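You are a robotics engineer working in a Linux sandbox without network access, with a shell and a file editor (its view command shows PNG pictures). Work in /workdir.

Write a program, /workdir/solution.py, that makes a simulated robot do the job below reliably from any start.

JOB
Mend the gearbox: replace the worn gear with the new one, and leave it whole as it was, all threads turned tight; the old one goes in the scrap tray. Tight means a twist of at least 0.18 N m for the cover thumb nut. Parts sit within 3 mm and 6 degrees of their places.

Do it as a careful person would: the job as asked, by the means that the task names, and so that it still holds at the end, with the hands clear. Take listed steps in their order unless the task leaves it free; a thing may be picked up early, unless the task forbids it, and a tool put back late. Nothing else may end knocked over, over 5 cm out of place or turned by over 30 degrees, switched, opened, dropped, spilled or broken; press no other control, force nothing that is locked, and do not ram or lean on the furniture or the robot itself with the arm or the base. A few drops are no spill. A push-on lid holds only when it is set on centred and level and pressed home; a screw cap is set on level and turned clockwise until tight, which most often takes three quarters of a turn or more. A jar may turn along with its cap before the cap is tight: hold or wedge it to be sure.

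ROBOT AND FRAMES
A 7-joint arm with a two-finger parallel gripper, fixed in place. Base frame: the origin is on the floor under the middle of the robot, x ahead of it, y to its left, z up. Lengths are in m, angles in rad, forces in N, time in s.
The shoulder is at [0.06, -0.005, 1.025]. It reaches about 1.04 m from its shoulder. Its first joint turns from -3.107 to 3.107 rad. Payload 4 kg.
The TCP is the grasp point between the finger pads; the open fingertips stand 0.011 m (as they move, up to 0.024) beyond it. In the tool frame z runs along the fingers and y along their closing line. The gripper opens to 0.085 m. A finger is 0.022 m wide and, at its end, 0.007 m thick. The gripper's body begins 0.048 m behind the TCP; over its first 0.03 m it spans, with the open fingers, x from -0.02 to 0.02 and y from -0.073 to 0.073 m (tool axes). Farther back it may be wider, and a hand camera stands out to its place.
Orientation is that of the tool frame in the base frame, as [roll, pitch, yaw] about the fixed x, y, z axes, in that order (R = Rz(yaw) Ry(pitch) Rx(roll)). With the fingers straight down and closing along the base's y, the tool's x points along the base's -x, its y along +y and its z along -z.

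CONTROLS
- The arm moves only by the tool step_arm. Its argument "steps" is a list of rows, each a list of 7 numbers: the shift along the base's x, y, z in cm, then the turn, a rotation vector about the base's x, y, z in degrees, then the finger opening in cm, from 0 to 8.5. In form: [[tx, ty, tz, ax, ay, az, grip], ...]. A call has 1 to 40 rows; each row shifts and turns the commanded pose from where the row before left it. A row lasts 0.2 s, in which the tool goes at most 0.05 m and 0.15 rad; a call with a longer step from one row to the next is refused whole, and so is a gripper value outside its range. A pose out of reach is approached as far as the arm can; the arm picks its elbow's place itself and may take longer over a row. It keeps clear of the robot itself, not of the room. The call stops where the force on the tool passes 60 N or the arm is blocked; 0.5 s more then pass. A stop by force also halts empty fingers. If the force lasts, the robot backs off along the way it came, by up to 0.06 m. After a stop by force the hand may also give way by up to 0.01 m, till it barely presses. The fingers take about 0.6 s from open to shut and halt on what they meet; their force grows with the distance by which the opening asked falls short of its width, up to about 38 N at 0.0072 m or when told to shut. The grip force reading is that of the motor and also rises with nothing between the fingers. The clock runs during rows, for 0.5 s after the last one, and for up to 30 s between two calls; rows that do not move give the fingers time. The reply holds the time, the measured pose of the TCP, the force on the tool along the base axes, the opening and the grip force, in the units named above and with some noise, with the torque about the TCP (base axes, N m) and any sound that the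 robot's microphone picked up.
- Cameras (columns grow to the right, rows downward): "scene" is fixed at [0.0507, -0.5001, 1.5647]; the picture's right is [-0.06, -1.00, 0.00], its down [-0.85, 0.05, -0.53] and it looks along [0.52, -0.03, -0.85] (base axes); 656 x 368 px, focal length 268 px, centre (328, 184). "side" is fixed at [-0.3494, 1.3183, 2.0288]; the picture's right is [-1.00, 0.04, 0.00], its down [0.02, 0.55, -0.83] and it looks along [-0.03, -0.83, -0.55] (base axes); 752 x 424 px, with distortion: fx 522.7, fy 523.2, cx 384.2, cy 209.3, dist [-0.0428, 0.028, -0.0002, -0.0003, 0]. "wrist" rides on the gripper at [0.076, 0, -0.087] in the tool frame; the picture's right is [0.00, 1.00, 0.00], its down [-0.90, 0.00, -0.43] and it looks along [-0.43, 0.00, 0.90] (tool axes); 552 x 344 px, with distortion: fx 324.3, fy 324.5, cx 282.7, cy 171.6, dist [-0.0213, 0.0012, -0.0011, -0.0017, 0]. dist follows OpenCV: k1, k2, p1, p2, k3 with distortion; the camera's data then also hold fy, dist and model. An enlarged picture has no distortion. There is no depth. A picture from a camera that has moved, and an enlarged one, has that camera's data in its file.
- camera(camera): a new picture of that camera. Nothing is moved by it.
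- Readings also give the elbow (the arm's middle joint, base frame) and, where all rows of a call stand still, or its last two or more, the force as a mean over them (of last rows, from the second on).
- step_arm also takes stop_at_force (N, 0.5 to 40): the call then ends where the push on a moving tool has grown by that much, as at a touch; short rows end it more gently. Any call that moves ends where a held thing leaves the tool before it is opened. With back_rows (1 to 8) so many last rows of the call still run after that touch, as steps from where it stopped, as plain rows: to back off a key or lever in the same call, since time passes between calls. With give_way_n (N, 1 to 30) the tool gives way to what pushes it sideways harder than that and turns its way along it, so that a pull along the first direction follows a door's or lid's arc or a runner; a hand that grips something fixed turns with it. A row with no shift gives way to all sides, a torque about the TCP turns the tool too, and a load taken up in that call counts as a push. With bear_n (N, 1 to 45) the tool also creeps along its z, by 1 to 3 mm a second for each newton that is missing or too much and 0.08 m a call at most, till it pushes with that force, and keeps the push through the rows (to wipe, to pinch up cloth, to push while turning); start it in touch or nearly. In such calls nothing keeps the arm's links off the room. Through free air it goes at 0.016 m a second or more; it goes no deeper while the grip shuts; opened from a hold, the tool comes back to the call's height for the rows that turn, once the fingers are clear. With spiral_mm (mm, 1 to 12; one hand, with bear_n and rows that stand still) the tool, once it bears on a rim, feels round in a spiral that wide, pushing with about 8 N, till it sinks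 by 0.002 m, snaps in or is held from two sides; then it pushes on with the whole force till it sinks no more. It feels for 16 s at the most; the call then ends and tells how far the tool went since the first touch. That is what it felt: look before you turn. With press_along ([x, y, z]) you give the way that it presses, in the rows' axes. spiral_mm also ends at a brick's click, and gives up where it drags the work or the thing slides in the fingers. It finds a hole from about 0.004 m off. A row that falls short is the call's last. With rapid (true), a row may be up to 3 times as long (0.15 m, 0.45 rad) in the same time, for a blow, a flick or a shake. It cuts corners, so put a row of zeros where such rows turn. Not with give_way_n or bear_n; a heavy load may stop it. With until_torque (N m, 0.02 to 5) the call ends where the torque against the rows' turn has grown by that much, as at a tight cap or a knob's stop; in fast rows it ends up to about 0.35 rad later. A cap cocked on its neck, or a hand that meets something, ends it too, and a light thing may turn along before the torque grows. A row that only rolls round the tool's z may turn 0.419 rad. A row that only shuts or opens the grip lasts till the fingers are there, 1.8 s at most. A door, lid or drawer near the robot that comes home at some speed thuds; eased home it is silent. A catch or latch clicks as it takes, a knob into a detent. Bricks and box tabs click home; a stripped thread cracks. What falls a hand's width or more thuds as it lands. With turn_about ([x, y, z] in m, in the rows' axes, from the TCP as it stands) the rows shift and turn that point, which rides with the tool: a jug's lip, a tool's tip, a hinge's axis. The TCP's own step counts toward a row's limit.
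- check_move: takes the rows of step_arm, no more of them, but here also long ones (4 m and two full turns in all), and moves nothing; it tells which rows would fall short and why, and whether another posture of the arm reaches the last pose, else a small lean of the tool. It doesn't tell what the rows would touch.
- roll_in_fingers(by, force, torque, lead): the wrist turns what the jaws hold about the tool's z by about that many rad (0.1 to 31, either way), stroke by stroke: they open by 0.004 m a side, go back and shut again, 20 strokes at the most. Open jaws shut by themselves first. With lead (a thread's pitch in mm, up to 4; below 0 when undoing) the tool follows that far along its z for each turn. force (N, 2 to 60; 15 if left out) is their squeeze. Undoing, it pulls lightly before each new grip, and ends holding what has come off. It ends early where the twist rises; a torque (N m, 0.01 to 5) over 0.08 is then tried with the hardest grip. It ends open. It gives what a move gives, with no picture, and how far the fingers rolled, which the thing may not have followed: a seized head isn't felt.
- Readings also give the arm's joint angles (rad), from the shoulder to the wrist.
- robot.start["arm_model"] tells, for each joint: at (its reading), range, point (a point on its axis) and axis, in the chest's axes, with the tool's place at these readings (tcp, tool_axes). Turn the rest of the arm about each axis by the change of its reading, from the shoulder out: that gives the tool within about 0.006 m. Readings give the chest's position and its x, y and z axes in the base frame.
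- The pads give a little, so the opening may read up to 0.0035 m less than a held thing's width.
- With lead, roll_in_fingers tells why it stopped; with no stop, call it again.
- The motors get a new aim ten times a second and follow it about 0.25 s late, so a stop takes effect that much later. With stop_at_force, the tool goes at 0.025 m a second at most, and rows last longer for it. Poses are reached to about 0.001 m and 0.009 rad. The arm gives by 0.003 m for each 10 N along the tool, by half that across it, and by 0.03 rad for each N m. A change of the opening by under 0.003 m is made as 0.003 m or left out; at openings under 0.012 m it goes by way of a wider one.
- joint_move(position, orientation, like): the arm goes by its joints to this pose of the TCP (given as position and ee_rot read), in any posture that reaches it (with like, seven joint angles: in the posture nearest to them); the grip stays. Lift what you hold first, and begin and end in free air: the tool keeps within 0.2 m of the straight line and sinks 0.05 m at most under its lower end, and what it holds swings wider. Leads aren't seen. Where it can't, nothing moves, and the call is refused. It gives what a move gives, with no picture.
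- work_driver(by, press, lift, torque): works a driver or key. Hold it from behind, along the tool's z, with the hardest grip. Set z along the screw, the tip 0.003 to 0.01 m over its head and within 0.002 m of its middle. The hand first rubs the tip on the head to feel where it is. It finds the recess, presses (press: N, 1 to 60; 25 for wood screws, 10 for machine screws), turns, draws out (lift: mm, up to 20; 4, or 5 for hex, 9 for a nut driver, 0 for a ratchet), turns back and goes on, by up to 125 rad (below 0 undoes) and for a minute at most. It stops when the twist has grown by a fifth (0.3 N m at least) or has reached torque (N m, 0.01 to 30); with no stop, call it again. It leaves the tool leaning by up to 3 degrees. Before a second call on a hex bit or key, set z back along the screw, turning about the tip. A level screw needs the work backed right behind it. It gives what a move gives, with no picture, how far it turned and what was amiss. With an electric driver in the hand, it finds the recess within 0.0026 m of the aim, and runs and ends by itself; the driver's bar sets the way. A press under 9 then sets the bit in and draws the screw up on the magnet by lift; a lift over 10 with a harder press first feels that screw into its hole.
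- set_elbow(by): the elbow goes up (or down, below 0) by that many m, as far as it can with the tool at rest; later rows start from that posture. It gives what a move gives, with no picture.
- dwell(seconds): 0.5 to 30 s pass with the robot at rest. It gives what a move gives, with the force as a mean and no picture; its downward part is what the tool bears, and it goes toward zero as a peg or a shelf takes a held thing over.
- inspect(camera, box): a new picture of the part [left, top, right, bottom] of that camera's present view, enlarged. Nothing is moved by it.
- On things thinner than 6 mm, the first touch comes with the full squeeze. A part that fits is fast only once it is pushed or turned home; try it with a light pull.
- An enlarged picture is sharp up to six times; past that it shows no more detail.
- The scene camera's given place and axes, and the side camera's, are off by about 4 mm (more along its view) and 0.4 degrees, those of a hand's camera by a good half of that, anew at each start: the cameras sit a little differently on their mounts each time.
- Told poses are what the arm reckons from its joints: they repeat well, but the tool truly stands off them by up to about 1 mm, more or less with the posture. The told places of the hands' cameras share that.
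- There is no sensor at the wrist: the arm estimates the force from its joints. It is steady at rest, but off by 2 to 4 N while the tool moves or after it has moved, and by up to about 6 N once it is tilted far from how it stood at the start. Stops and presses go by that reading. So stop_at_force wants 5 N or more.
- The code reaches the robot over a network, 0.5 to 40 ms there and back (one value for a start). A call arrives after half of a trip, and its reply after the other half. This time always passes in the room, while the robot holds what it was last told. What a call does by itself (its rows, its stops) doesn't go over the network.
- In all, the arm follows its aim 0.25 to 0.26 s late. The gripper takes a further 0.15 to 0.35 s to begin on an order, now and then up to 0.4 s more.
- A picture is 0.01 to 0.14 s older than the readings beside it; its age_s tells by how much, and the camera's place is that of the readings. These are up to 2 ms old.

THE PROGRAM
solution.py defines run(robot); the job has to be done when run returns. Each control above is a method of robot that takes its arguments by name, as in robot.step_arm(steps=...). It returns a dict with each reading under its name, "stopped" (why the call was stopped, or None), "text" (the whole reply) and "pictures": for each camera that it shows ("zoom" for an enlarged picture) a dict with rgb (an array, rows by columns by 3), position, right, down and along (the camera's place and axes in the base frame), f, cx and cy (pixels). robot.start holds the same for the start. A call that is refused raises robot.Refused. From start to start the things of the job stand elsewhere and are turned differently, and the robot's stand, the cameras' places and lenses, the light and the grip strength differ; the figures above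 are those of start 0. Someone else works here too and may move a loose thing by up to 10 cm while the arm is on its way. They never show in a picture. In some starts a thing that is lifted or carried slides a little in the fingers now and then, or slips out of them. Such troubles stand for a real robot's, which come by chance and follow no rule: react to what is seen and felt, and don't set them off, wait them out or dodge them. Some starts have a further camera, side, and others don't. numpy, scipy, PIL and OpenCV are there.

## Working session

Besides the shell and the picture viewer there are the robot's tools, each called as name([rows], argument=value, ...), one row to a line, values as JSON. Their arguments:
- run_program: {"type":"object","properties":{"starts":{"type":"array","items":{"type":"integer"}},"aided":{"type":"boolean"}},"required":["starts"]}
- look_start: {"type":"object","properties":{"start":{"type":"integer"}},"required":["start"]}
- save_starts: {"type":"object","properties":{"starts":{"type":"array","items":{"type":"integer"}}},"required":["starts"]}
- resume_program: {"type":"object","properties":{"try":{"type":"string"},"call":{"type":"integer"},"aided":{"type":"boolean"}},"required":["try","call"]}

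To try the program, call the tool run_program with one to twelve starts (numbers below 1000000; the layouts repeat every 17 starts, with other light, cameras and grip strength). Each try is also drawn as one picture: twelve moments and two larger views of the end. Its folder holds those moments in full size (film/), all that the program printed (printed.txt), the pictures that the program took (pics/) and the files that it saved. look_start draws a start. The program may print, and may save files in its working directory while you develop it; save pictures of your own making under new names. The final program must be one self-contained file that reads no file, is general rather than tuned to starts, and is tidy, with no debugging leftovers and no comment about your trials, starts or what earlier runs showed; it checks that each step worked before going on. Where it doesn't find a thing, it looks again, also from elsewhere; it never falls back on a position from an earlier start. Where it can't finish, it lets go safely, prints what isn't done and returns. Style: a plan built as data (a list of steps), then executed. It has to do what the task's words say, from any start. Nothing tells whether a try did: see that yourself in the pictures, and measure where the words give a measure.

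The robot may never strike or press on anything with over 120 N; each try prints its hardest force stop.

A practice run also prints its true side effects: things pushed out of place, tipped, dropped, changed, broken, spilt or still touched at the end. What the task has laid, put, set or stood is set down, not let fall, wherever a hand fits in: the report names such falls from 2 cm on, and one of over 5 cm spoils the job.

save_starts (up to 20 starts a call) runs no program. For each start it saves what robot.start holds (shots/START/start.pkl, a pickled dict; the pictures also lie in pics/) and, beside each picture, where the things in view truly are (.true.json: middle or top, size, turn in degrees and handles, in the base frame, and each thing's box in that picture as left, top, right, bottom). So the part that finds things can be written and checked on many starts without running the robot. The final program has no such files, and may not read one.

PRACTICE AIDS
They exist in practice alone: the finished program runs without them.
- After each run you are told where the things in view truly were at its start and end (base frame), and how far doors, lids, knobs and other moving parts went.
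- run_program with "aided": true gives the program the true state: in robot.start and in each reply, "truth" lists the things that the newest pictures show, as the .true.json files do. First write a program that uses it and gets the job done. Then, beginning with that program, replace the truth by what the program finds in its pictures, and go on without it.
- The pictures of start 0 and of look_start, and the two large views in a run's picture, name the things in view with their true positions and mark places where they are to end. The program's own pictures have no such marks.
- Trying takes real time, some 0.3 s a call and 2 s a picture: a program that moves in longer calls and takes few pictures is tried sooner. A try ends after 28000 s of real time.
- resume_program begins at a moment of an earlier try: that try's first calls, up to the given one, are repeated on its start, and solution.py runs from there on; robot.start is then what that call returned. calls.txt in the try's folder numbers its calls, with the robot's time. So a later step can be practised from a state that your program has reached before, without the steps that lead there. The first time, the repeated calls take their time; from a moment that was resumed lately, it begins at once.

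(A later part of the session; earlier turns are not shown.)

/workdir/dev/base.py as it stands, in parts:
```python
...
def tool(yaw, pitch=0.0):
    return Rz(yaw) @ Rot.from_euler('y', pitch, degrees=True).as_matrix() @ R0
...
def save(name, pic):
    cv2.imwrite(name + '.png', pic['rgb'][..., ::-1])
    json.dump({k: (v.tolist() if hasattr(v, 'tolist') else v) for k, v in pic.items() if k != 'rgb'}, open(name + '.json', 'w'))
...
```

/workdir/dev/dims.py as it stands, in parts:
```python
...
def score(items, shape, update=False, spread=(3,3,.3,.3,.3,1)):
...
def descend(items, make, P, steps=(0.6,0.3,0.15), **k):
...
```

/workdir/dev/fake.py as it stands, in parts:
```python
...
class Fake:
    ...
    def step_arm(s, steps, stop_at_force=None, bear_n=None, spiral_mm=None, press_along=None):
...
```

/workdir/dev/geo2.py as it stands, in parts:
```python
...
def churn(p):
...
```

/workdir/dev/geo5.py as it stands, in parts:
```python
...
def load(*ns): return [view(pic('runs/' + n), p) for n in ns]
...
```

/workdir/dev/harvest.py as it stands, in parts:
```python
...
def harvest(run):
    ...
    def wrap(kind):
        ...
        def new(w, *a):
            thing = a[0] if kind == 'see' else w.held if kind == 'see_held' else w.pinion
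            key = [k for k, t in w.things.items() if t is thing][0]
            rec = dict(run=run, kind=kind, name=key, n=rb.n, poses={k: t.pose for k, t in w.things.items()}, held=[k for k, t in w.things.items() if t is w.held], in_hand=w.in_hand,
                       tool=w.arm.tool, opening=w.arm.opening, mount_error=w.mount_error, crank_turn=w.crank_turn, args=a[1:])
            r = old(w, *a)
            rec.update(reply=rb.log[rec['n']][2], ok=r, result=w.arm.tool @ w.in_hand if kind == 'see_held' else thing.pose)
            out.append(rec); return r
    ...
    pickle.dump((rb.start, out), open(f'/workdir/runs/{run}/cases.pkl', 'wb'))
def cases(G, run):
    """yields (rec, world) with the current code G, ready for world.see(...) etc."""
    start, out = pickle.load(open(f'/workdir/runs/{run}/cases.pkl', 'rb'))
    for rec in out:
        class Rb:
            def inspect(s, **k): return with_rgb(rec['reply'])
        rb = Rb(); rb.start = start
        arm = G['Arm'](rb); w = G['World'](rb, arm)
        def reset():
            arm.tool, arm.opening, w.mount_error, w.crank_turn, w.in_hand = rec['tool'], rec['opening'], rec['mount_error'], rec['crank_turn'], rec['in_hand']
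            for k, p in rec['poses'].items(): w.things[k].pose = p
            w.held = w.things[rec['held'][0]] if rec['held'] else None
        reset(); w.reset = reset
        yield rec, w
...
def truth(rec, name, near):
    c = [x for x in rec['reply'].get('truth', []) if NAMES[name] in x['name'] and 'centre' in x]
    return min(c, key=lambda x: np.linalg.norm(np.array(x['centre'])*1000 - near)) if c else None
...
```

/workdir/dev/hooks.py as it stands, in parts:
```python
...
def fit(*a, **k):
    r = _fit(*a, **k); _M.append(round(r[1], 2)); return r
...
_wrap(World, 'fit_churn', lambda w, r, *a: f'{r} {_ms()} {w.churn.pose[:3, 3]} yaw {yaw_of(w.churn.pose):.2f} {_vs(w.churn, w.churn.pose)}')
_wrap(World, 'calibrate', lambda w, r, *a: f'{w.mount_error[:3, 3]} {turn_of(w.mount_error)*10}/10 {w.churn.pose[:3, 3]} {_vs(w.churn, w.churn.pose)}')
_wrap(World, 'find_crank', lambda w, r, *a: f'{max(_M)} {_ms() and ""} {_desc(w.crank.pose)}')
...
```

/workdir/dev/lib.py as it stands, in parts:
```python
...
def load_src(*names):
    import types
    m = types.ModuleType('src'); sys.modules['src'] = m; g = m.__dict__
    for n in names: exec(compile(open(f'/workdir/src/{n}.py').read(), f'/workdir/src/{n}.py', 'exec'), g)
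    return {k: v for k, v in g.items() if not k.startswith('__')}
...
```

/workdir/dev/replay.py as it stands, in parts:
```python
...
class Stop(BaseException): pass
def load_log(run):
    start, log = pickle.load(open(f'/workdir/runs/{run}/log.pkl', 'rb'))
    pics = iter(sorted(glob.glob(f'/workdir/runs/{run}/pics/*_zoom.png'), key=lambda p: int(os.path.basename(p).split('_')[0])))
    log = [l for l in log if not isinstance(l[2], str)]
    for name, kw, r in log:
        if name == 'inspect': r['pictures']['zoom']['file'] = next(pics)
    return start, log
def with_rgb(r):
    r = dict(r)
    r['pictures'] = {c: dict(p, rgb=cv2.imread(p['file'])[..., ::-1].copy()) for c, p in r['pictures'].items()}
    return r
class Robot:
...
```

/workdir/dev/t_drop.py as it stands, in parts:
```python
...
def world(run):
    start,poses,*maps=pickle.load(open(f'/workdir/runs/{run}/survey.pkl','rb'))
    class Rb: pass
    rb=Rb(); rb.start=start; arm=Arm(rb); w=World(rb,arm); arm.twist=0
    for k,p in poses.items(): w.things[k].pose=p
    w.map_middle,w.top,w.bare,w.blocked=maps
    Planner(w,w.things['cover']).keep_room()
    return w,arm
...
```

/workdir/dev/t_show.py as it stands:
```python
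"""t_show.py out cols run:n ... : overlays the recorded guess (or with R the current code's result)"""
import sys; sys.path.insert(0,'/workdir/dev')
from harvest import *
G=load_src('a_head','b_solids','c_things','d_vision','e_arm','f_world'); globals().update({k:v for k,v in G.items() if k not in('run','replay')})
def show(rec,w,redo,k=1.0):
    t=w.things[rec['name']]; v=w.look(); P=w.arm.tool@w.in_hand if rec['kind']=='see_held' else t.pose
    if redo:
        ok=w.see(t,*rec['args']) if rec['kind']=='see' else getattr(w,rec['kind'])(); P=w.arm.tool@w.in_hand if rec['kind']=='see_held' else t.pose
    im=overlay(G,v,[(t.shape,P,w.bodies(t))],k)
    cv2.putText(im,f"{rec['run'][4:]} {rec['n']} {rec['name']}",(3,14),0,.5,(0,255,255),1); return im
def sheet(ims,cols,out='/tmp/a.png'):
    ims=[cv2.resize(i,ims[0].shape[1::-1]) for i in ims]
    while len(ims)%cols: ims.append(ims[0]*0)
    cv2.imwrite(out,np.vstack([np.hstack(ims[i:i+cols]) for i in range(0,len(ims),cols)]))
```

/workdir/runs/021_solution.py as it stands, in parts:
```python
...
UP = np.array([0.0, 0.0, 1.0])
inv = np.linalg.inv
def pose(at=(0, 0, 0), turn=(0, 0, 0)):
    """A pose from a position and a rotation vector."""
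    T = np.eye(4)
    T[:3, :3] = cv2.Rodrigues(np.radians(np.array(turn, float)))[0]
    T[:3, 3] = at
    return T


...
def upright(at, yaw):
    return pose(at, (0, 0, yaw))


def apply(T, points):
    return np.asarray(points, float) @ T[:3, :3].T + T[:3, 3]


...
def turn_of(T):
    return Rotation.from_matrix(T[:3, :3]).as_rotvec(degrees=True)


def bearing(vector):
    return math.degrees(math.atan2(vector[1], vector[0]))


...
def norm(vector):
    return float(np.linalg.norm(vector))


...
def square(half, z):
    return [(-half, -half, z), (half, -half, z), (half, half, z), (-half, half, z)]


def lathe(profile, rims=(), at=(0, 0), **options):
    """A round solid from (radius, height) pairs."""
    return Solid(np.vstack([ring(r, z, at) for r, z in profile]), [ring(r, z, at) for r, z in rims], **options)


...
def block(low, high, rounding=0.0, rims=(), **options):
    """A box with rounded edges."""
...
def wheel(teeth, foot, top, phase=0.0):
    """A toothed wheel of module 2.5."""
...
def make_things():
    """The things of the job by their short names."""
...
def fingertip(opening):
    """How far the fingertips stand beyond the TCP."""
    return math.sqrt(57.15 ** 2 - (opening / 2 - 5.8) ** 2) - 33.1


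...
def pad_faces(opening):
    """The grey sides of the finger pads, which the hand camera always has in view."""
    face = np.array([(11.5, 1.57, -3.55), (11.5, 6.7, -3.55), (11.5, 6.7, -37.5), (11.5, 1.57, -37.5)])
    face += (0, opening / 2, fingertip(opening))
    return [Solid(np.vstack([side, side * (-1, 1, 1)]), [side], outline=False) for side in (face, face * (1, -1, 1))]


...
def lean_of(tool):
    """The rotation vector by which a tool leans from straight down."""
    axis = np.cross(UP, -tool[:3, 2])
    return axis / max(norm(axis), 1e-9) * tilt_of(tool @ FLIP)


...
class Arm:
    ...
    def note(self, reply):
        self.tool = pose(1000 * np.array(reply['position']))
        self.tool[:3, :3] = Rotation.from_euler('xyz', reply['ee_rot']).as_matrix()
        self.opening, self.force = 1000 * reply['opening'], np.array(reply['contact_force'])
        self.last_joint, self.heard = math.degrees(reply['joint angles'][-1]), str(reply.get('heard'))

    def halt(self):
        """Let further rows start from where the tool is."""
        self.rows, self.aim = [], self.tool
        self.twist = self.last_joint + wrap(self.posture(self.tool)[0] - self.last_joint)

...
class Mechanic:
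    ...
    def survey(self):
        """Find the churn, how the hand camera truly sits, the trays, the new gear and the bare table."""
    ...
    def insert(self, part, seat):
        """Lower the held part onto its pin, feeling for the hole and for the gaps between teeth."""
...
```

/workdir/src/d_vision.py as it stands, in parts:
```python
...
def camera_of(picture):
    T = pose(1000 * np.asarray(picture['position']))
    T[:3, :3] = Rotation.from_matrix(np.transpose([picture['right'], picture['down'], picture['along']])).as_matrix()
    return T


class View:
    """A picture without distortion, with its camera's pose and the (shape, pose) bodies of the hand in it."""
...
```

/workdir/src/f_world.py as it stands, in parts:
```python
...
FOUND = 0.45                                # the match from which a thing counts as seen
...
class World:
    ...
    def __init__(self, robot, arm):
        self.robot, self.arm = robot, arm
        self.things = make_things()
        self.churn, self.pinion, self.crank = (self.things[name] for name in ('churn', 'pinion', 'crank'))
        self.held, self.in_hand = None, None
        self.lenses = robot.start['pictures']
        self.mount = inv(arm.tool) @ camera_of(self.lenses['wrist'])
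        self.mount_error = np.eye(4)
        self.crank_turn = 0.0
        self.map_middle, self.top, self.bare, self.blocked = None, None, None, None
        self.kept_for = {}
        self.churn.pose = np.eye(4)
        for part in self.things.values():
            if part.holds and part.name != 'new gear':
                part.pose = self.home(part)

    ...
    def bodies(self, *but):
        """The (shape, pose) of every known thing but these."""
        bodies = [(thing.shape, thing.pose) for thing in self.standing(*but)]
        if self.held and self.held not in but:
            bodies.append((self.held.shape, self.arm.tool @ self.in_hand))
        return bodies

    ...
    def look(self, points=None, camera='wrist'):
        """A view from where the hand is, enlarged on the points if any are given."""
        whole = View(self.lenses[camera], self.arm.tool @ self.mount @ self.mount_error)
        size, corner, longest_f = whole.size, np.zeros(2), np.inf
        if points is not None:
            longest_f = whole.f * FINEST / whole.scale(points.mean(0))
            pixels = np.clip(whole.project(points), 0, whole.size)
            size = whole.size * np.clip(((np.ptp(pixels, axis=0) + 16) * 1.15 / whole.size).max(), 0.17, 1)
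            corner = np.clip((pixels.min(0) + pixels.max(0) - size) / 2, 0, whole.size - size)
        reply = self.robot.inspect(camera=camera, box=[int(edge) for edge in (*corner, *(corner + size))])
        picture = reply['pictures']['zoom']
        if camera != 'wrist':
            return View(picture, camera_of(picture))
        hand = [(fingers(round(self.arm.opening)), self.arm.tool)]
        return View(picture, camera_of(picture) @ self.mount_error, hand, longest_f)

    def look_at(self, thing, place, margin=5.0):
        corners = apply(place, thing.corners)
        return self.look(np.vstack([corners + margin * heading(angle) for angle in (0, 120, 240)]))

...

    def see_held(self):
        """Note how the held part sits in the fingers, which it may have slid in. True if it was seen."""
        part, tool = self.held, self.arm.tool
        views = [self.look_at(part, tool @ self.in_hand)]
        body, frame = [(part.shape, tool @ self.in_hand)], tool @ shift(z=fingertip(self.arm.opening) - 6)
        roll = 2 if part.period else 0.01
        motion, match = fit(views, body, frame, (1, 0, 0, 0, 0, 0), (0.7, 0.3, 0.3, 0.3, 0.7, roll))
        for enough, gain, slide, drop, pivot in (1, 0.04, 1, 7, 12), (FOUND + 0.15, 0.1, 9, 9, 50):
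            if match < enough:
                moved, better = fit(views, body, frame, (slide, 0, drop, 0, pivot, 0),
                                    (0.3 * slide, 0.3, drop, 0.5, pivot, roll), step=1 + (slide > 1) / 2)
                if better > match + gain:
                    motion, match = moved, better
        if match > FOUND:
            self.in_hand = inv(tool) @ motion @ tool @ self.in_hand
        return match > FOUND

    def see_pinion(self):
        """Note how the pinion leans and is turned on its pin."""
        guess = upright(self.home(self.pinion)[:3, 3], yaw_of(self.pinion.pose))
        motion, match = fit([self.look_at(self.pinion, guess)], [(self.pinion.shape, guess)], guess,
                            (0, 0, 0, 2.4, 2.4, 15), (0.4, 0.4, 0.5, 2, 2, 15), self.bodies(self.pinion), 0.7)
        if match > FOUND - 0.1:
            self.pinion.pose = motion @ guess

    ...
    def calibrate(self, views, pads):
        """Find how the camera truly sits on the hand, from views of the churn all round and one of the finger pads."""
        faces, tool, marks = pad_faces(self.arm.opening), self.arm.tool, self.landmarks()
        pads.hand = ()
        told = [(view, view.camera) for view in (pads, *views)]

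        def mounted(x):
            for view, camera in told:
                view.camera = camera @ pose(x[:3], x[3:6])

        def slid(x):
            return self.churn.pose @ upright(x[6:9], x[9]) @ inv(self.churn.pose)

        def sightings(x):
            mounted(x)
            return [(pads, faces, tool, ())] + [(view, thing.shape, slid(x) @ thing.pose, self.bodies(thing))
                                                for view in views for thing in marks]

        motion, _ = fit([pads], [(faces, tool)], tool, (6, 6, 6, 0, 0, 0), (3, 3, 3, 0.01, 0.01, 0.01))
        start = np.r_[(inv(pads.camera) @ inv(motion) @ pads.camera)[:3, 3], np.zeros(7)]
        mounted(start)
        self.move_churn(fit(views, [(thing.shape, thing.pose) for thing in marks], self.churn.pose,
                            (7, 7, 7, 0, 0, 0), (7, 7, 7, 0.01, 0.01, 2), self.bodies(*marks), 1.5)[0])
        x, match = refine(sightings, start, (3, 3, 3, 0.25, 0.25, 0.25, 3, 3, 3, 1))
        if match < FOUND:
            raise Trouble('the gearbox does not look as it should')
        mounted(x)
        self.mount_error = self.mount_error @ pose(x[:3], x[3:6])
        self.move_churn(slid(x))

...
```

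```bash
cd /workdir; export OMP_NUM_THREADS=1 OPENBLAS_NUM_THREADS=1; python - <<'E'
p='src/f_world.py'; s=open(p).read()
s=s.replace("return View(picture, camera_of(picture) @ self.mount_error, hand, longest_f)","return View(picture, whole.camera, hand, longest_f)")
s=s.replace('''        self.mount_error = np.eye(4)
''','')
s=s.replace("self.arm.tool @ self.mount @ self.mount_error","self.arm.tool @ self.mount")
s=s.replace("self.mount_error = self.mount_error @ pose(x[:3], x[3:6])","self.mount = self.mount @ pose(x[:3], x[3:6])")
open(p,'w').write(s)
p='dev/hooks.py'; s=open(p).read()
s=s.replace("{w.mount_error[:3, 3]} {turn_of(w.mount_error)*10}/10","{w.mount[:3, 3]}")
open(p,'w').write(s)
p='dev/harvest.py'; s=open(p).read()
s=s.replace("mount_error=w.mount_error,","mount=w.mount,")
s=s.replace("arm.tool, arm.opening, w.mount_error, w.crank_turn, w.in_hand = rec['tool'], rec['opening'], rec['mount_error'], rec['crank_turn'], rec['in_hand']",
 "arm.tool, arm.opening, w.mount, w.crank_turn, w.in_hand = rec['tool'], rec['opening'], rec['mount'] if 'mount' in rec else recalibrated(run), rec['crank_turn'], rec['in_hand']")
s=s.replace('def cases(G, run):','''def recalibrated(run, fresh=False):
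    f = f'/workdir/runs/{run}/mount.npy'
    if fresh or not os.path.exists(f):
        keep = sys.modules.get('src'); G = load_src('a_head','b_solids','c_things','d_vision','e_arm','f_world','g_plan','h_job')
        rb = Robot(run, 10**9); m = G['Mechanic'](rb)
        def stop(*a): raise Stop()
        m.world.find_crank = stop
        try: m.survey()
        except Stop: pass
        np.save(f, m.world.mount)
        if fresh: return m
    return np.load(f)
def cases(G, run):''')
open(p,'w').write(s)
E
cat > /tmp/v7.py <<'E'
import sys; sys.path.insert(0,'/workdir/dev')
from t_show import *
for run in sorted(glob.glob('runs/021_start*')):
    run=os.path.basename(run); m=recalibrated(run,True); mount=m.world.mount
    start,log=load_log(run); arm=m.arm; o=[]
    tr=[x for x in log[8][2]['truth'] if 'cream churn' in x['name']][0]
    e=apply(m.world.churn.pose,m.world.churn.middle)-np.array(tr['centre'])*1000
    for n,(name,kw,r) in enumerate(log[:120]):
        if name=='step_arm': arm.note(r); continue
        if kw['camera']!='wrist' or arm.opening>60: continue
        v=View(with_rgb(r)['pictures']['zoom'],arm.tool@mount,(),500); tool=arm.tool
        mo,q=fit([v],[(pad_faces(arm.opening),tool)],tool,(0,2,1,0,0,0),(0.3,4,2,.01,.01,.01),step=0.5)
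        if q>.4: o.append((inv(tool)@mo@tool)[:3,3])
    print(run,'mount',mount[:3,3],turn_of(inv(MOUNT)@mount),'churn err',e,'pads',len(o),np.mean(o,0),np.std(o,0),flush=True)
E
python /tmp/v7.py
```

```text
Traceback (most recent call last):
  File "/tmp/v7.py", line 4, in <module>
    run=os.path.basename(run); m=recalibrated(run,True); mount=m.world.mount
                                 ~~~~~~~~~~~~^^^^^^^^^^
  File "/workdir/dev/harvest.py", line 35, in recalibrated
    try: m.survey()
         ~~~~~~~~^^
  File "/workdir/src/h_job.py", line 97, in survey
    arm.arrive()
    ~~~~~~~~~~^^
  File "/workdir/src/e_arm.py", line 136, in arrive
    self.go()
    ~~~~~~~^^
  File "/workdir/src/e_arm.py", line 118, in go
    reply = self.robot.step_arm(steps=rows[start:start + 40], **options)
  File "/workdir/dev/replay.py", line 24, in call
    assert nm == name, (s.n, nm, name)
           ^^^^^^^^^^
AssertionError: (5, 'inspect', 'step_arm')
```

```bash
cd /workdir; export OMP_NUM_THREADS=1 OPENBLAS_NUM_THREADS=1; python - <<'E'
p='dev/harvest.py'; s=open(p).read()
s=s.replace("        m.world.find_crank = stop\n","""        m.world.find_crank = stop
        def arrive():
            while rb.log[rb.n][0] == 'step_arm': m.arm.note(rb.step_arm())
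            m.arm.halt()
        m.arm.arrive = arrive
""")
open(p,'w').write(s)
E
python /tmp/v7.py
```

```text
021_start0 mount [ 74.88  -0.39 -86.74] [-0.24  0.18  0.19] churn err [-0.14  0.66  0.3 ] pads 31 [-0.12  0.02  0.01] [0.1  0.22 0.16]
021_start1 mount [ 75.23   0.91 -83.15] [-0.14  0.04 -0.01] churn err [ 0.03  0.43 -0.23] pads 26 [-0.24  0.14  0.18] [0.23 0.28 0.3 ]
021_start10 mount [ 77.28   0.75 -85.79] [-0.01 -0.14  0.02] churn err [-0.57 -0.2   0.54] pads 10 [-0.14 -0.1   0.09] [0.09 0.2  0.13]
021_start14 mount [ 76.76  -1.12 -89.13] [-0.09  0.11  0.15] churn err [ 0.67  0.14 -0.11] pads 15 [-0.1   0.35  0.17] [0.05 0.25 0.08]
021_start16 mount [ 75.43   1.72 -86.33] [-0.18  0.09 -0.05] churn err [-0.32 -0.36 -0.02] pads 31 [-0.15 -0.21  0.07] [0.11 0.25 0.15]
021_start2 mount [ 77.2   -1.27 -86.95] [-0.2  -0.09 -0.12] churn err [ 0.04 -0.49  0.97] pads 31 [-0.09  0.01 -0.  ] [0.22 0.18 0.32]
021_start3 mount [ 76.63  -1.35 -85.27] [-0.3   0.14  0.04] churn err [0.35 0.18 0.31] pads 15 [-0.03  0.44  0.04] [0.05 0.3  0.07]
021_start4 mount [ 77.66  -3.95 -89.78] [-0.19  0.    0.11] churn err [-0.79 -0.19  0.11] pads 15 [-0.12  0.49  0.2 ] [0.08 0.34 0.07]
021_start5 mount [ 77.54   1.87 -90.61] [-0.03  0.01 -0.03] churn err [ 0.31  1.15 -0.34] pads 23 [-0.17  0.01  0.13] [0.13 0.23 0.19]
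021_start6 mount [ 74.69  -1.4  -82.11] [-0.1   0.13  0.  ] churn err [ 0.76 -1.05  1.08] pads 31 [-0.2   0.04  0.11] [0.15 0.33 0.21]
021_start7 mount [ 78.4   -2.54 -88.31] [-0.12  0.04  0.07] churn err [ 0.2   0.04 -0.44] pads 30 [-0.1   0.08  0.03] [0.09 0.22 0.15]
021_start9 mount [ 76.11  -1.69 -88.84] [-0.34 -0.05 -0.01] churn err [0.1  0.41 0.38] pads 30 [-0.13  0.08  0.05] [0.1  0.2  0.14]
```

```bash
cd /workdir; export OMP_NUM_THREADS=1 OPENBLAS_NUM_THREADS=1; python - <<'E'
p='src/f_world.py'; s=open(p).read()
s=s.replace("(0.7, 0.3, 0.3, 0.3, 0.7, roll))","(0.7, 0.5, 0.4, 0.3, 0.7, roll))").replace("(0.3 * slide, 0.3, drop, 0.5, pivot, roll)","(0.3 * slide, 0.5, drop, 0.5, pivot, roll)")
open(p,'w').write(s)
E
(FINEST=4 N=0 python dev/t_see2.py '021_start*' 'held|nut' > /tmp/o1 &  FINEST=3 N=30 python dev/t_see2.py '021_start*' 'held|nut' > /tmp/o2; wait; cat /tmp/o1 /tmp/o2)
```

```text
cap    see_held    n  29 match min 0.70 med 0.78 err med [-0.04  0.13  0.01] sd [0.52 0.51 0.72] tilt sd 0.5 t 0.1
collar see_held    n  16 match min 0.72 med 0.77 err med [ 0.02  0.33 -0.02] sd [0.37 0.77 0.59] tilt sd 0.9 t 0.1
cover  see_held    n  10 match min 0.69 med 0.80 err med [-0.27  0.02  0.06] sd [0.68 0.46 0.72] tilt sd 0.3 t 0.2
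crank  see_held    n  14 match min 0.82 med 0.86 err med [ 0.16 -0.1  -0.28] sd [0.56 0.43 1.13] tilt sd 1.6 t 0.2
gear   see_held    n  30 match min 0.44 med 0.51 err med [ 0.24  0.12 -0.1 ] sd [0.46 0.52 0.52] tilt sd 0.5 t 0.3
nut    see         n  48 match min 0.57 med 0.70 err med [-0.05  0.11  0.88] sd [0.83 0.85 1.28] tilt sd 0.0 t 0.1
nut    see_held    n  29 match min 0.64 med 0.75 err med [-0.71  0.1   1.37] sd [0.79 0.59 1.15] tilt sd 1.1 t 0.1
pinion see_held    n  10 match min 0.70 med 0.77 err med [-0.27  0.17 -0.79] sd [0.39 0.37 1.11] tilt sd 0.3 t 0.2
38 outliers
cap    see_held    n  29 match min 0.64 med 0.80 err med [-0.14  0.13  0.01] sd [0.54 0.51 0.86] tilt sd 0.5 t 0.1
collar see_held    n  16 match min 0.74 med 0.80 err med [-0.05  0.3  -0.11] sd [0.4  0.75 0.65] tilt sd 1.5 t 0.1
cover  see_held    n  10 match min 0.69 med 0.80 err med [-0.27  0.02  0.06] sd [0.68 0.46 0.72] tilt sd 0.3 t 0.2
crank  see_held    n  14 match min 0.81 med 0.87 err med [ 0.14 -0.12 -0.43] sd [0.53 0.43 0.93] tilt sd 1.2 t 0.2
gear   see_held    n  30 match min 0.52 med 0.59 err med [ 0.26  0.06 -0.13] sd [0.48 0.52 0.51] tilt sd 0.5 t 0.2
nut    see         n  48 match min 0.66 med 0.77 err med [-0.22  0.08  0.58] sd [0.62 0.66 0.65] tilt sd 0.0 t 0.1
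nut    see_held    n  29 match min 0.61 med 0.80 err med [-0.13 -0.06  0.27] sd [0.9  0.55 1.25] tilt sd 1.3 t 0.1
pinion see_held    n  10 match min 0.73 med 0.80 err med [-0.23  0.18 -0.33] sd [0.42 0.36 0.92] tilt sd 0.3 t 0.1
   021_start16  55 collar see_held True [0.57, 0.74] err [ 0.02 -0.34 -0.81] dyaw -0.3 tilt 12.2/18
   021_start16 115 left nut see_held True [0.36, 0.62] err [ 1.55  1.15 -1.87] dyaw -0.4 tilt 4.5/1
   021_start16 151 green gear see_held True [0.57, 0.54, 0.58] err [ 0.   -0.19 -0.14] dyaw 7.6 tilt 0.3/0
   021_start16 154 green gear see_held True [0.57, 0.54, 0.57] err [ 0.24  0.69 -0.03] dyaw 7.8 tilt 0.6/0
   021_start16 157 green gear see_held True [0.57, 0.55, 0.58] err [ 0.17 -0.34 -0.72] dyaw 7.4 tilt 0.2/0
   021_start16 160 green gear see_held True [0.57, 0.55, 0.58] err [ 0.44 -0.01 -0.52] dyaw 7.4 tilt 0.3/0
   021_start16 163 green gear see_held True [0.57, 0.54, 0.57] err [ 0.75  0.55 -0.03] dyaw 7.5 tilt 0.5/0
   021_start2 130 green gear see_held True [0.54, 0.54, 0.55] err [0.72 0.08 0.16] dyaw -9.0 tilt 0.1/1
   021_start2 133 green gear see_held True [0.54, 0.56, 0.56] err [0.73 0.24 0.27] dyaw 8.9 tilt 0.1/1
   021_start2 136 green gear see_held True [0.56, 0.56, 0.58] err [0.49 0.26 0.47] dyaw 8.9 tilt 0.1/1
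   021_start2 139 green gear see_held True [0.53, 0.56, 0.57] err [0.54 0.17 0.17] dyaw 8.9 tilt 0.1/1
   021_start2 142 green gear see_held True [0.56, 0.56, 0.57] err [0.45 0.99 1.06] dyaw 8.9 tilt 0.1/1
   021_start6  34 cap see_held True [0.22, 0.64] err [-0.67  0.24 -2.14] dyaw 0.1 tilt 0.7/2
   021_start6  46 crank see_held True [0.73, 0.87] err [ 0.05  0.65 -0.37] dyaw 0.5 tilt 4.3/1
   021_start6  78 front nut see_held True [0.19, 0.64] err [-0.19 -0.62 -0.87] dyaw 0.4 tilt 3.4/0
   021_start6 110 left nut see_held True [0.83, 0.81] err [-1.24 -0.11  2.97] dyaw 0.4 tilt 0.3/1
   021_start6 159 worn gear see_held True [0.43, 0.53, 0.41] err [ 0.48  0.6  -0.01] dyaw -6.4 tilt 0.1/0
   021_start7 141 worn gear see_held True [0.52, 0.52, 0.53] err [ 0.63 -0.48 -0.74] dyaw 6.3 tilt 0.4/0
   021_start7 144 worn gear see_held True [0.52, 0.51, 0.52] err [ 0.84 -1.29 -1.11] dyaw 6.3 tilt 0.5/0
   021_start9 146 green gear see_held True [0.58, 0.58, 0.5] err [-0.49 -0.39  0.48] dyaw 7.3 tilt 0.1/0
   021_start9 149 green gear see_held True [0.58, 0.58, 0.57] err [ 0.5  -0.09  0.48] dyaw 7.3 tilt 0.1/0
   021_start9 152 green gear see_held True [0.6, 0.6, 0.6] err [-0.26 -0.17 -0.11] dyaw 7.4 tilt 0.1/0
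   021_start9 155 green gear see_held True [0.6, 0.6, 0.58] err [ 0.29 -0.98  0.91] dyaw 7.3 tilt 0.1/0
23 outliers
```

```bash
cd /workdir; for s in 7 16 2 9 6 0 1; do grep -E "(see|see_held) .*(green|worn|new) gear|see (green|worn|new)" runs/021_start$s/trace.txt | cut -c1-175 | awk '{k=$3 $4; if (!(k==p)) print; p=k}' | head -9 | sed "s/^/$s /" | sed 's/  */ /g'; done
```

```text
7 124 342.3 see green gear True [0.82] [ 50. -0. 113.8] yaw -0.6 tilt 0.2 | est-true [ 1.2 -0.7 -0.2] dyaw -1.1 true tilt 0 (0.2s)
7 129 354.9 see_held True [0.79, 0.71] green gear in hand [ 1.1 -0.6 43.6] lean [ 0.4 -0.2 0. ] | est-true [ 1. -0.1 -0.5] dyaw -1.5 true tilt 0 (0.3s)
7 133 360.5 see green gear True [0.82] [ -84.4 -128. -0. ] yaw 120.0 tilt 0.1 | est-true [ 0.8 0.3 -0. ] dyaw -1.4 true tilt 0 (0.2s)
7 136 363.5 see worn gear True [0.76] [ 0.1 0.1 113.8] yaw 0.2 tilt 0.2 | est-true [ 0.7 -0.3 -0.7] dyaw 0.1 true tilt 0 (0.2s)
7 142 374.3 see_held True [0.5, 0.5, 0.5] worn gear in hand [-0.9 -0.1 35.4] lean [ 0.1 0.1 -0. ] | est-true [ 1. -1. -0.7] dyaw 6.2 true tilt 0 (0.5s)
7 149 384.4 see worn gear True [0.72] [325.3 -65.6 4.2] yaw -23.4 tilt 0.2 | est-true [ 1.3 -0.6 -0.3] dyaw -0.5 true tilt 0 (0.2s)
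7 151 390.9 see new gear True [0.81] [-275.7 -88. 4.1] yaw -11.8 tilt 0.2 | est-true [ 0.6 -0.4 -0.4] dyaw 0.1 true tilt 0 (0.2s)
7 157 399.1 see_held True [0.87, 0.87] new gear in hand [ 0.2 -0.4 34.9] lean [ 0. -0.2 0. ] | est-true [ 1.1 -0.2 -0.4] dyaw 0.4 true tilt 0 (0.2s)
7 163 408.3 see new gear True [0.81] [ 0.5 0.6 114.1] yaw -0.6 tilt 0.2 | est-true [ 1.2 -0.2 -0.4] dyaw 0.4 true tilt 0 (0.2s)
16 147 400.5 see green gear True [0.82] [ 49.8 0.1 113.6] yaw -0.8 tilt 0.3 | est-true [-2.2 -0.4 0.2] dyaw -0.9 true tilt 0 (0.1s)
16 152 413.1 see_held False [0.28, 0.38, 0.37] green gear in hand [ 0.9 0. 42.2] lean [ 0. -0. 0.] | est-true [ 1.3 -0.2 0.1] dyaw 4.7 true tilt 0 (0.5s)
16 177 463.6 see_held True [0.47, 0.43, 0.49] green gear in hand [ 2. -0.2 42.2] lean [ 0.2 -0.1 0. ] | est-true [ 0.2 -0.1 -0.9] dyaw 8.3 true tilt 0 (0.4s)
16 181 469.1 see green gear True [0.86] [-128.5 84.8 -0.3] yaw 110.9 tilt 0.3 | est-true [-1.4 0.2 0.3] dyaw -1.2 true tilt 0 (0.3s)
16 184 472.0 see worn gear True [0.7, 0.68, 0.3, 0.26, 0.22, 0.22, 0.18] [ -0. 0. 113.7] yaw 2.2 tilt 0.3 | est-true [-1.2 0.3 -0.2] dyaw 0.3 true tilt 0 (1.1s)
16 190 483.8 see_held True [0.72, 0.45] worn gear in hand [-0. -1.4 34.9] lean [-0.1 -0.3 0. ] | est-true [-1.1 -0.9 -0.2] dyaw 0.5 true tilt 0 (0.3s)
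16 194 489.5 see worn gear True [0.7] [319.1 -87.8 4.2] yaw -30.1 tilt 0.4 | est-true [-1.5 -0.7 0.4] dyaw 0.0 true tilt 0 (0.2s)
16 196 495.7 see new gear True [0.85] [-263.4 -72.4 3.8] yaw 6.5 tilt 0.3 | est-true [-1.4 -0.6 -0. ] dyaw 0.6 true tilt 0 (0.2s)
16 202 503.9 see_held True [0.89, 0.89] new gear in hand [ 0.1 -1.1 34.8] lean [ 0. -0.3 0. ] | est-true [-0.5 -0.5 -0.4] dyaw 0.8 true tilt 0 (0.2s)
2 126 342.1 see green gear True [0.86] [ 49.5 -0.3 113.7] yaw 3.4 tilt 0.3 | est-true [2.1 1.1 0.8] dyaw -1.1 true tilt 0 (0.2s)
2 131 353.8 see_held False [0.39, 0.39, 0.37] green gear in hand [ 0.1 0. 43.5] lean [ 0. -0. 0.] | est-true [0.6 0.5 0. ] dyaw -6.5 true tilt 1 (0.5s)
9 139 363.8 see green gear True [0.86] [ 49.2 0.1 113.8] yaw 3.3 tilt 0.3 | est-true [-0.8 0.6 0.9] dyaw -0.7 true tilt 0 (0.2s)
9 144 375.8 see_held False [0.42, 0.45, 0.44] green gear in hand [ 0. 0. 43.3] lean [ 0. -0. 0.] | est-true [-0. 0.1 0. ] dyaw 1.9 true tilt 0 (0.6s)
6 142 373.0 see green gear True [0.81] [ 50.1 0.9 113.5] yaw -1.3 tilt 0.2 | est-true [-0.5 0.2 1.1] dyaw -1.5 true tilt 0 (0.2s)
6 147 383.2 see_held True [0.75, 0.76] green gear in hand [ 0.3 0.1 43.8] lean [-0.1 0.1 0. ] | est-true [-1.2 0.6 0.6] dyaw -1.4 true tilt 0 (0.2s)
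6 151 388.6 see green gear True [0.82] [ -73.2 -138. -0.5] yaw 0.9 tilt 0.1 | est-true [-0.1 0.6 1.1] dyaw -1.4 true tilt 0 (0.2s)
6 154 392.0 see worn gear True [0.75] [ 0. -0. 113.8] yaw 0.1 tilt 0.1 | est-true [-0.2 0.3 0.9] dyaw 0.3 true tilt 0 (0.2s)
6 160 402.3 see_held True [0.76, 0.42] worn gear in hand [-0.3 -0.7 35. ] lean [ 0. -0. 0.] | est-true [ 0. -0.1 0.5] dyaw 0.4 true tilt 0 (0.3s)
6 164 408.1 see worn gear True [0.67] [297.3 -77.2 4.3] yaw -31.8 tilt 0.2 | est-true [-0.3 -0. 1.4] dyaw 0.4 true tilt 0 (0.2s)
6 166 415.0 see new gear True [0.76] [-303.6 -72.9 3.9] yaw -1.6 tilt 0.2 | est-true [-0.9 -0.2 1. ] dyaw 0.6 true tilt 0 (0.2s)
6 172 423.2 see_held True [0.79, 0.79] new gear in hand [ 0.4 -0.6 35.4] lean [-0.1 -0.2 0. ] | est-true [-0.3 -0.4 0.9] dyaw 0.1 true tilt 0 (0.2s)
6 178 432.2 see new gear True [0.83] [ 0.8 0.2 113.8] yaw -0.1 tilt 0.2 | est-true [-0.2 0.4 0.9] dyaw 0.2 true tilt 0 (0.2s)
0 134 348.0 see green gear True [0.85] [ 49.9 -0.2 113.5] yaw 3.3 tilt 0.2 | est-true [-1.1 0.1 0.4] dyaw -1.5 true tilt 0 (0.2s)
0 139 359.9 see_held True [0.77, 0.77] green gear in hand [-0.4 0.4 43.5] lean [ 0. -0.2 0. ] | est-true [-0.8 0.5 -0.5] dyaw -1.6 true tilt 0 (0.2s)
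0 143 365.4 see green gear True [0.86] [ -86.1 -127.5 -0.3] yaw 29.7 tilt 0.1 | est-true [-0.3 0.3 0.5] dyaw -1.1 true tilt 0 (0.1s)
0 146 370.3 see worn gear True [0.77] [ 0. -0.2 113.7] yaw -0.6 tilt 0.3 | est-true [-0.6 -0.4 -0.1] dyaw 0.5 true tilt 0 (0.2s)
0 152 380.8 see_held True [0.78, 0.78] worn gear in hand [-0.2 -0.5 34.8] lean [-0.2 -0.1 0. ] | est-true [-1.3 -1. 0.1] dyaw 0.4 true tilt 0 (0.2s)
0 156 386.5 see worn gear True [0.7] [294.9 -68.2 4.4] yaw -30.0 tilt 0.3 | est-true [-1.3 -0.5 0.6] dyaw -0.0 true tilt 0 (0.2s)
0 158 393.0 see new gear True [0.8] [-270.1 -79.7 3.9] yaw 1.4 tilt 0.2 | est-true [-0.5 -0.7 0.2] dyaw 0.4 true tilt 0 (0.2s)
0 164 401.4 see_held True [0.8, 0.8] new gear in hand [ 0.4 -0.7 35.3] lean [ 0.2 -0. 0. ] | est-true [-0.6 -0.9 -0.3] dyaw -0.0 true tilt 1 (0.2s)
0 170 410.5 see new gear True [0.86] [ 0.3 -0.2 113.9] yaw -0.4 tilt 0.2 | est-true [-0.6 -0.8 0.2] dyaw 0.6 true tilt 0 (0.2s)
```

```bash
cd /workdir; export OMP_NUM_THREADS=1 OPENBLAS_NUM_THREADS=1; cat > /tmp/v8.py <<'E'
import sys; sys.path.insert(0,'/workdir/dev')
from t_show import *
import replay as R
tot=0
for run in sorted(glob.glob('runs/021_start*')):
    run=os.path.basename(run); start,out=pickle.load(open(f'runs/{run}/cases.pkl','rb')); _,log=load_log(run); T=make_things()
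    def tool(r):
        t=pose(1000*np.array(r['position'])); t[:3,:3]=Rotation.from_euler('xyz',r['ee_rot']).as_matrix(); return t
    ref=None; line=[]
    for rec in out:
        t=T[rec['name']]
        if rec['kind']=='see' and not rec['held']:
            tr=truth(rec,rec['name'],apply(rec['result'],t.middle)); ref=None
            for nm,kw,r in log[rec['n']+1:rec['n']+4]:
                if nm=='step_arm' and kw['steps'][-1][6]==0 and tr: ref=(rec['name'],apply(inv(tool(r)),np.array(tr['centre'])*1000),tr['tilt']); tot+=1; break
        elif rec['kind']=='see_held' and ref and ref[0]==rec['name']:
            tr=truth(rec,rec['name'],apply(rec['result'],t.middle))
            if not tr: continue
            now=apply(inv(rec['tool']),np.array(tr['centre'])*1000); d=now-ref[1]; ref=(ref[0],now,tr['tilt'])
            if 'nut' in rec['name'] and rec['poses'][rec['name']][2,3]>880 and abs(d[2])>2 and not line[-1:]==['x']: tag='(unscrewed)'
            else: tag=''
            if norm(d)>1.6 or (tr['tilt'] or 0)>2.5: line.append(f"{rec['n']} {rec['name']}{tag} {np.round(d,1)} t{tr['tilt']} lean{norm(lean_of(rec['tool'])):.0f}")
    print(run[4:],'; '.join(line)[:900])
print(tot)
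E
python /tmp/v8.py
```

```text
start0 
start1 49 crank [-1.1 -0.   1.9] t3 lean0
start10 40 crank [-0.7  0.9  2.2] t3 lean1
start14 
start16 53 collar [-0.7 -1.5 -0. ] t0 lean0; 55 collar [ 0.8  0.5 -0.3] t18 lean18; 115 left nut [ 4.1  0.  -0.1] t1 lean1; 201 new gear [ 0.6 -2.1 -0.2] t0 lean0; 222 green gear [-0.1 -0.4 -2.3] t0 lean0; 269 cover [-1.  -1.4  0.1] t0 lean0; 360 front nut [-1.5 -0.8  0.1] t0 lean0; 418 front nut [ 3.4 -0.7  0.2] t0 lean0; 528 front nut [4.7 0.1 0.3] t0 lean0; 572 front nut [ 3.8 -0.5 -0.3] t0 lean1; 616 front nut [ 4.3 -0.8 -0.1] t0 lean0
start2 51 collar [0.7 2.  0.1] t0 lean0; 71 front nut [ 3.4  0.2 -0.2] t0 lean0; 94 left nut [ 2.6 -0.2 -1.6] t0 lean0
start3 27 cap [ 0.5 -0.6  1.9] t1 lean0
start4 43 cap [0.3 0.3 3.2] t1 lean0
start5 40 crank [ 0.5  2.3 -0.1] t1 lean0; 72 front nut [-2.9  0.1  0.6] t0 lean0
start6 32 cap [-0.2 -0.5 -0. ] t10 lean12; 34 cap [0.  0.9 1.9] t2 lean1; 46 crank [0.  1.6 0.2] t1 lean0; 78 front nut [2.3 0.1 0.9] t0 lean0; 122 cover [-0.9  0.   3.4] t2 lean0; 260 front nut [ 1.  -1.3  0.8] t0 lean0
start7 40 crank [-0.4  1.6 -0. ] t1 lean0; 92 left nut [ 1.3  0.5 -0.9] t0 lean0; 104 cover [0.1 0.3 2.9] t1 lean0; 128 green gear [ 1.3  1.2 -0.2] t0 lean0; 170 green gear [-1.5 -0.6 -0.4] t0 lean1; 208 cover [-0.5  2.4 -0.9] t0 lean0; 223 left nut [ 0.9 -1.7  0.7] t0 lean0; 281 left nut [ 2.   0.7 -0.1] t0 lean0
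start9 72 front nut [ 2.6 -0.1  0.3] t1 lean0; 107 left nut [ 3.4  0.5 -0.1] t1 lean1; 119 cover [ 0.8  1.3 -0.5] t0 lean0
108
```

```bash
cd /workdir; export OMP_NUM_THREADS=1 OPENBLAS_NUM_THREADS=1; python - <<'E'
p='src/f_world.py'; s=open(p).read()
a=s.index("    def see_held(self):"); b=s.index("    def see_pinion(self):")
s=s[:a]+'''    def see_held(self):
        """Note how the held part sits in the fingers, which it may have slid in. True if it was seen."""
        part, tool = self.held, self.arm.tool
        views, body = [self.look_at(part, tool @ self.in_hand)], [(part.shape, tool @ self.in_hand)]
        frame = upright(apply(tool, (fingertip(self.arm.opening) - 6) * UP), bearing(tool[:3, 1]) - 90)
        roll = min(part.period / 2, 15 if part.holds[0].round else 2)
        motion, match = fit(views, body, frame, (1, 0, 6, 0, 4, roll), (0.4, 0.4, 3, 0.3, 0.7, roll + 0.01))
        if match < FOUND + 0.15:
            moved, better = fit(views, body, frame, (9, 0, 9, 0, 50, roll), (3, 0.5, 9, 0.5, 50, roll + 0.01), step=1.5)
            if better > match + 0.1:
                motion, match = moved, better
        if match > FOUND:
            self.in_hand = inv(tool) @ motion @ tool @ self.in_hand
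        return match > FOUND

'''+s[b:]
open(p,'w').write(s)
E
cat > /tmp/v9.py <<'E'
import sys; sys.path.insert(0,'/workdir/dev')
from dims import *
runs=[os.path.basename(r) for r in sorted(glob.glob('runs/021_start*'))]
cnt={}
def start(rec,w,t,tr):
    k=(rec['run'],rec['kind']); cnt[k]=cnt.get(k,0)+1
    if not tr or cnt[k]>4: return None
    return upright(np.array(tr['centre'])*1000-8*UP,0)
import harvest
items=[]
for run in runs:
    for rec,w in cases(G,run):
        if 'nut' not in rec['name']: continue
        t=w.things[rec['name']]; tr=truth(rec,rec['name'],apply(rec['result'],t.middle)); g=start(rec,w,t,tr)
        if g is None: continue
        v=w.look_at(t,g); others=w.bodies(t)
        g=fit([v],[(t.shape,g)],pose(g[:3,3]),(2,2,0,0,0,0),(2,2,.1,.01,.01,.01),others)[0]@g
        items.append([v,g,others,rec])
print(len(items), tr)
def make(R,Rb,z0,top,hole): return [lathe([(7.6, 0), (7.6, z0)], [(7.6, 0), (3.8, 0)]), lathe([(Rb, z0), (R, top)], [(Rb, z0), (R, top), (hole, top)])]
descend(items,make,dict(R=13.35,Rb=13.35,z0=4.8,top=15.9,hole=3.9),steps=(0.4,0.2,0.1),spread=(3,3,.1,.1,.1,1))
E
(FINEST=3.3 N=30 python dev/t_see2.py '021_start*' 'held' > /tmp/o1 &  FINEST=3.3 python /tmp/v9.py > /tmp/o2; wait; cat /tmp/o1 /tmp/o2)
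```

```text
cap    see_held    n  29 match min 0.62 med 0.73 err med [-0.51  0.13 -0.56] sd [0.83 0.65 1.42] tilt sd 1.8 t 0.1
collar see_held    n  16 match min 0.73 med 0.77 err med [-0.07  0.13 -0.37] sd [0.4  0.67 0.66] tilt sd 0.6 t 0.1
cover  see_held    n  10 match min 0.69 med 0.79 err med [-0.27  0.02  0.06] sd [0.59 0.54 0.92] tilt sd 0.6 t 0.2
crank  see_held    n  14 match min 0.79 med 0.84 err med [-0.25 -0.22 -0.72] sd [0.88 0.52 1.55] tilt sd 0.7 t 0.2
gear   see_held    n  30 match min 0.76 med 0.80 err med [ 0.37  0.18 -0.31] sd [0.61 0.53 0.73] tilt sd 0.5 t 0.2
nut    see_held    n  29 match min 0.60 med 0.79 err med [-0.29 -0.07  0.7 ] sd [0.82 0.59 1.08] tilt sd 0.5 t 0.1
pinion see_held    n  10 match min 0.71 med 0.77 err med [-0.1   0.21 -1.06] sd [0.4  0.5  1.25] tilt sd 0.4 t 0.2
   021_start0 191 pinion see_held True [0.78] err [-0.86  0.33  1.52] dyaw -1.0 tilt 0.5/1
   021_start1  49 crank see_held True [0.83] err [-0.03 -0.76  0.31] dyaw 0.3 tilt 0.4/3
   021_start10  40 crank see_held True [0.84] err [ 0.94 -1.03  2.01] dyaw 0.1 tilt 0.7/3
   021_start2  27 cap see_held True [0.72] err [0.24 2.29 2.36] dyaw 0.2 tilt 0.2/1
   021_start2  39 crank see_held True [0.84] err [1.91 0.67 2.58] dyaw -0.0 tilt 0.4/2
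   021_start2  51 collar see_held True [0.8] err [0.26 0.56 1.95] dyaw -0.1 tilt 0.3/0
   021_start2 118 pinion see_held True [0.76] err [-0.09  0.36  1.39] dyaw 1.2 tilt 0.2/1
   021_start3  27 cap see_held True [0.72] err [1.18 0.13 2.22] dyaw -0.1 tilt 0.1/1
   021_start3  36 cap see_held True [0.7] err [1.04 0.29 2.11] dyaw -0.1 tilt 0.3/1
   021_start3  39 cap see_held True [0.72] err [1.12 0.41 1.45] dyaw 0.0 tilt 0.3/1
   021_start6  32 cap see_held True [0.72] err [ 0.18 -0.42 -0.08] dyaw 0.1 tilt 0.2/10
   021_start6 110 left nut see_held True [0.79] err [-1.48 -0.27  3.33] dyaw 0.4 tilt 0.3/1
   021_start7  92 left nut see_held True [0.71] err [ 0.33 -0.28 -1.33] dyaw 0.0 tilt 0.1/0
   021_start9  87 front nut see_held True [0.81] err [-1.66  0.25  2.92] dyaw 0.3 tilt 0.2/0
14 outliers
49 {'name': 'cover thumb nut', 'centre': [0.725, -0.273, 0.756], 'size': [0.027, 0.027, 0.016], 'yaw': 3.0, 'tilt': 0, 'foot_top_z': [0.748, 0.764]}
0.778 {'R': 13.75, 'Rb': 13.35, 'z0': 4.4, 'top': 15.9, 'hole': 4.3}
0.799 {'R': 13.55, 'Rb': 13.55, 'z0': 4.6, 'top': 15.9, 'hole': 4.1}
0.804 {'R': 13.65, 'Rb': 13.55, 'z0': 4.7, 'top': 15.9, 'hole': 4.2}
```

```bash
cd /workdir; export OMP_NUM_THREADS=1 OPENBLAS_NUM_THREADS=1; cat > dev/dims2.py <<'E'
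import sys; sys.path.insert(0,'/workdir/dev')
from dims import *
runs=[os.path.basename(r) for r in sorted(glob.glob('runs/021_start*'))]
def gather(name,most=3):
    items=[]; cnt={}
    for run in runs:
        dz=None
        for rec,w in cases(G,run):
            if name not in rec['name'] or rec['kind']=='see_pinion': continue
            k=(run,rec['kind']); cnt[k]=cnt.get(k,0)+1
            t=w.things[rec['name']]; tr=truth(rec,rec['name'],apply(rec['result'],t.middle))
            if not tr or cnt[k]>most or tr['tilt']>1: continue
            g=upright(np.zeros(3),tr['yaw']); g[:3,3]=np.array(tr['centre'])*1000-apply(g,t.middle)
            if 'foot_top_z' in tr: pass
            v=w.look_at(t,g); others=w.bodies(t)
            m,q=fit([v],[(t.shape,g)],pose(g[:3,3]),(2,2,0,0,0,2 if t.period else 0),(2,2,.05,.01,.01,2 if t.period else .01),others)
            items.append([v,m@g,others,rec])
    print(name,len(items),sum(i[3]['kind']=='see_held' for i in items),tr['size'],flush=True); return items
sp=(3,3,.05,.1,.1,1)
for name in sys.argv[1:]:
    items=gather(name)
    if name=='cap':
        def make(R0,R1,z1,R2,top,g): return [lathe([(R0, 0), (R1, z1), (R2, top)], [(R2, top), (6.5, 0)])]
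        P=dict(R0=10.4,R1=10.45,z1=14.3,R2=8.5,top=16.4,g=0)
    if name=='collar':
        def make(R,top,hole,foot): return [lathe([(R, foot), (R, top)], [(R, foot), (R, top), (hole, top)])]
        P=dict(R=15.05,top=11.9,hole=8.7,foot=0)
    if name=='pinion':
        def make(R,z1,R2,h,top,q,w0,w1): return [lathe([(8, 0), (8, w0)]), wheel(12, w0, w1, 15), lathe([(R, w1), (R, z1), (R2, z1+1)], [(R, z1)]), block((-h, -h, z1+1), (h, h, top), 0.6, [square(q, top)])]
        P=dict(R=8,z1=50.6,R2=7,h=3.95,top=69.3,q=3.7,w0=9,w1=17)
    if name=='crank':
        def make(h,top,r,q,w,z0,z1,x,R,k): return [block((-h, -h, 0), (h, h, top), r, [square(q, top)]), block((-76, -w, z0), (-h, w, z1), 1.5),
             lathe([(6.6, 11.6), (R-1.2, 14.9), (R, 19.4), (R, 34.4+k), (R-1.2, 38.9+k), (6.6, 42.2+k), (2.1, 43.4+k)], at=(x, 0))]
        P=dict(h=10.8,top=10.7,r=2.8,q=4.3,w=6.8,z0=.4,z1=10,x=-65.8,R=11.1,k=0)
    print(round(score(items,make(**P),spread=sp),3)); descend(items,make,P,steps=(0.3,0.15,0.08),spread=sp)
E
(FINEST=3.3 python dev/dims2.py cap collar pinion > /tmp/o1 &  FINEST=3.3 python dev/dims2.py crank > /tmp/o2; wait; cat /tmp/o1 /tmp/o2)
```

```text
cap 31 20 [0.021, 0.021, 0.016]
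0.817
0.82 {'R0': 10.4, 'R1': 10.45, 'z1': 14.3, 'R2': 8.5, 'top': 16.7, 'g': 0}
0.822 {'R0': 10.4, 'R1': 10.45, 'z1': 14.3, 'R2': 8.5, 'top': 16.55, 'g': 0}
0.825 {'R0': 10.4, 'R1': 10.45, 'z1': 14.3, 'R2': 8.58, 'top': 16.55, 'g': 0}
collar 29 12 [0.03, 0.03, 0.012]
0.82
0.844 {'R': 15.05, 'top': 12.2, 'hole': 8.1, 'foot': 0}
0.844 {'R': 15.05, 'top': 12.2, 'hole': 8.1, 'foot': 0}
0.844 {'R': 15.05, 'top': 12.2, 'hole': 8.1, 'foot': 0}
pinion 26 10 [0.033, 0.033, 0.07]
0.791
0.798 {'R': 8, 'z1': 50.6, 'R2': 7, 'h': 3.95, 'top': 69.0, 'q': 3.7, 'w0': 9, 'w1': 17}
0.798 {'R': 8, 'z1': 50.6, 'R2': 7, 'h': 3.95, 'top': 69.0, 'q': 3.7, 'w0': 9, 'w1': 17}
0.801 {'R': 8, 'z1': 50.6, 'R2': 7, 'h': 3.87, 'top': 69.0, 'q': 3.7, 'w0': 9, 'w1': 17}
crank 20 11 [0.088, 0.022, 0.043]
0.811
0.817 {'h': 10.5, 'top': 11.0, 'r': 2.8, 'q': 4.3, 'w': 6.8, 'z0': 0.4, 'z1': 10, 'x': -65.8, 'R': 11.1, 'k': 0}
0.821 {'h': 10.5, 'top': 10.85, 'r': 2.65, 'q': 4.3, 'w': 6.8, 'z0': 0.4, 'z1': 10, 'x': -65.8, 'R': 11.1, 'k': 0}
0.823 {'h': 10.5, 'top': 10.77, 'r': 2.65, 'q': 4.3, 'w': 6.8, 'z0': 0.4, 'z1': 10, 'x': -65.8, 'R': 11.1, 'k': 0}
```

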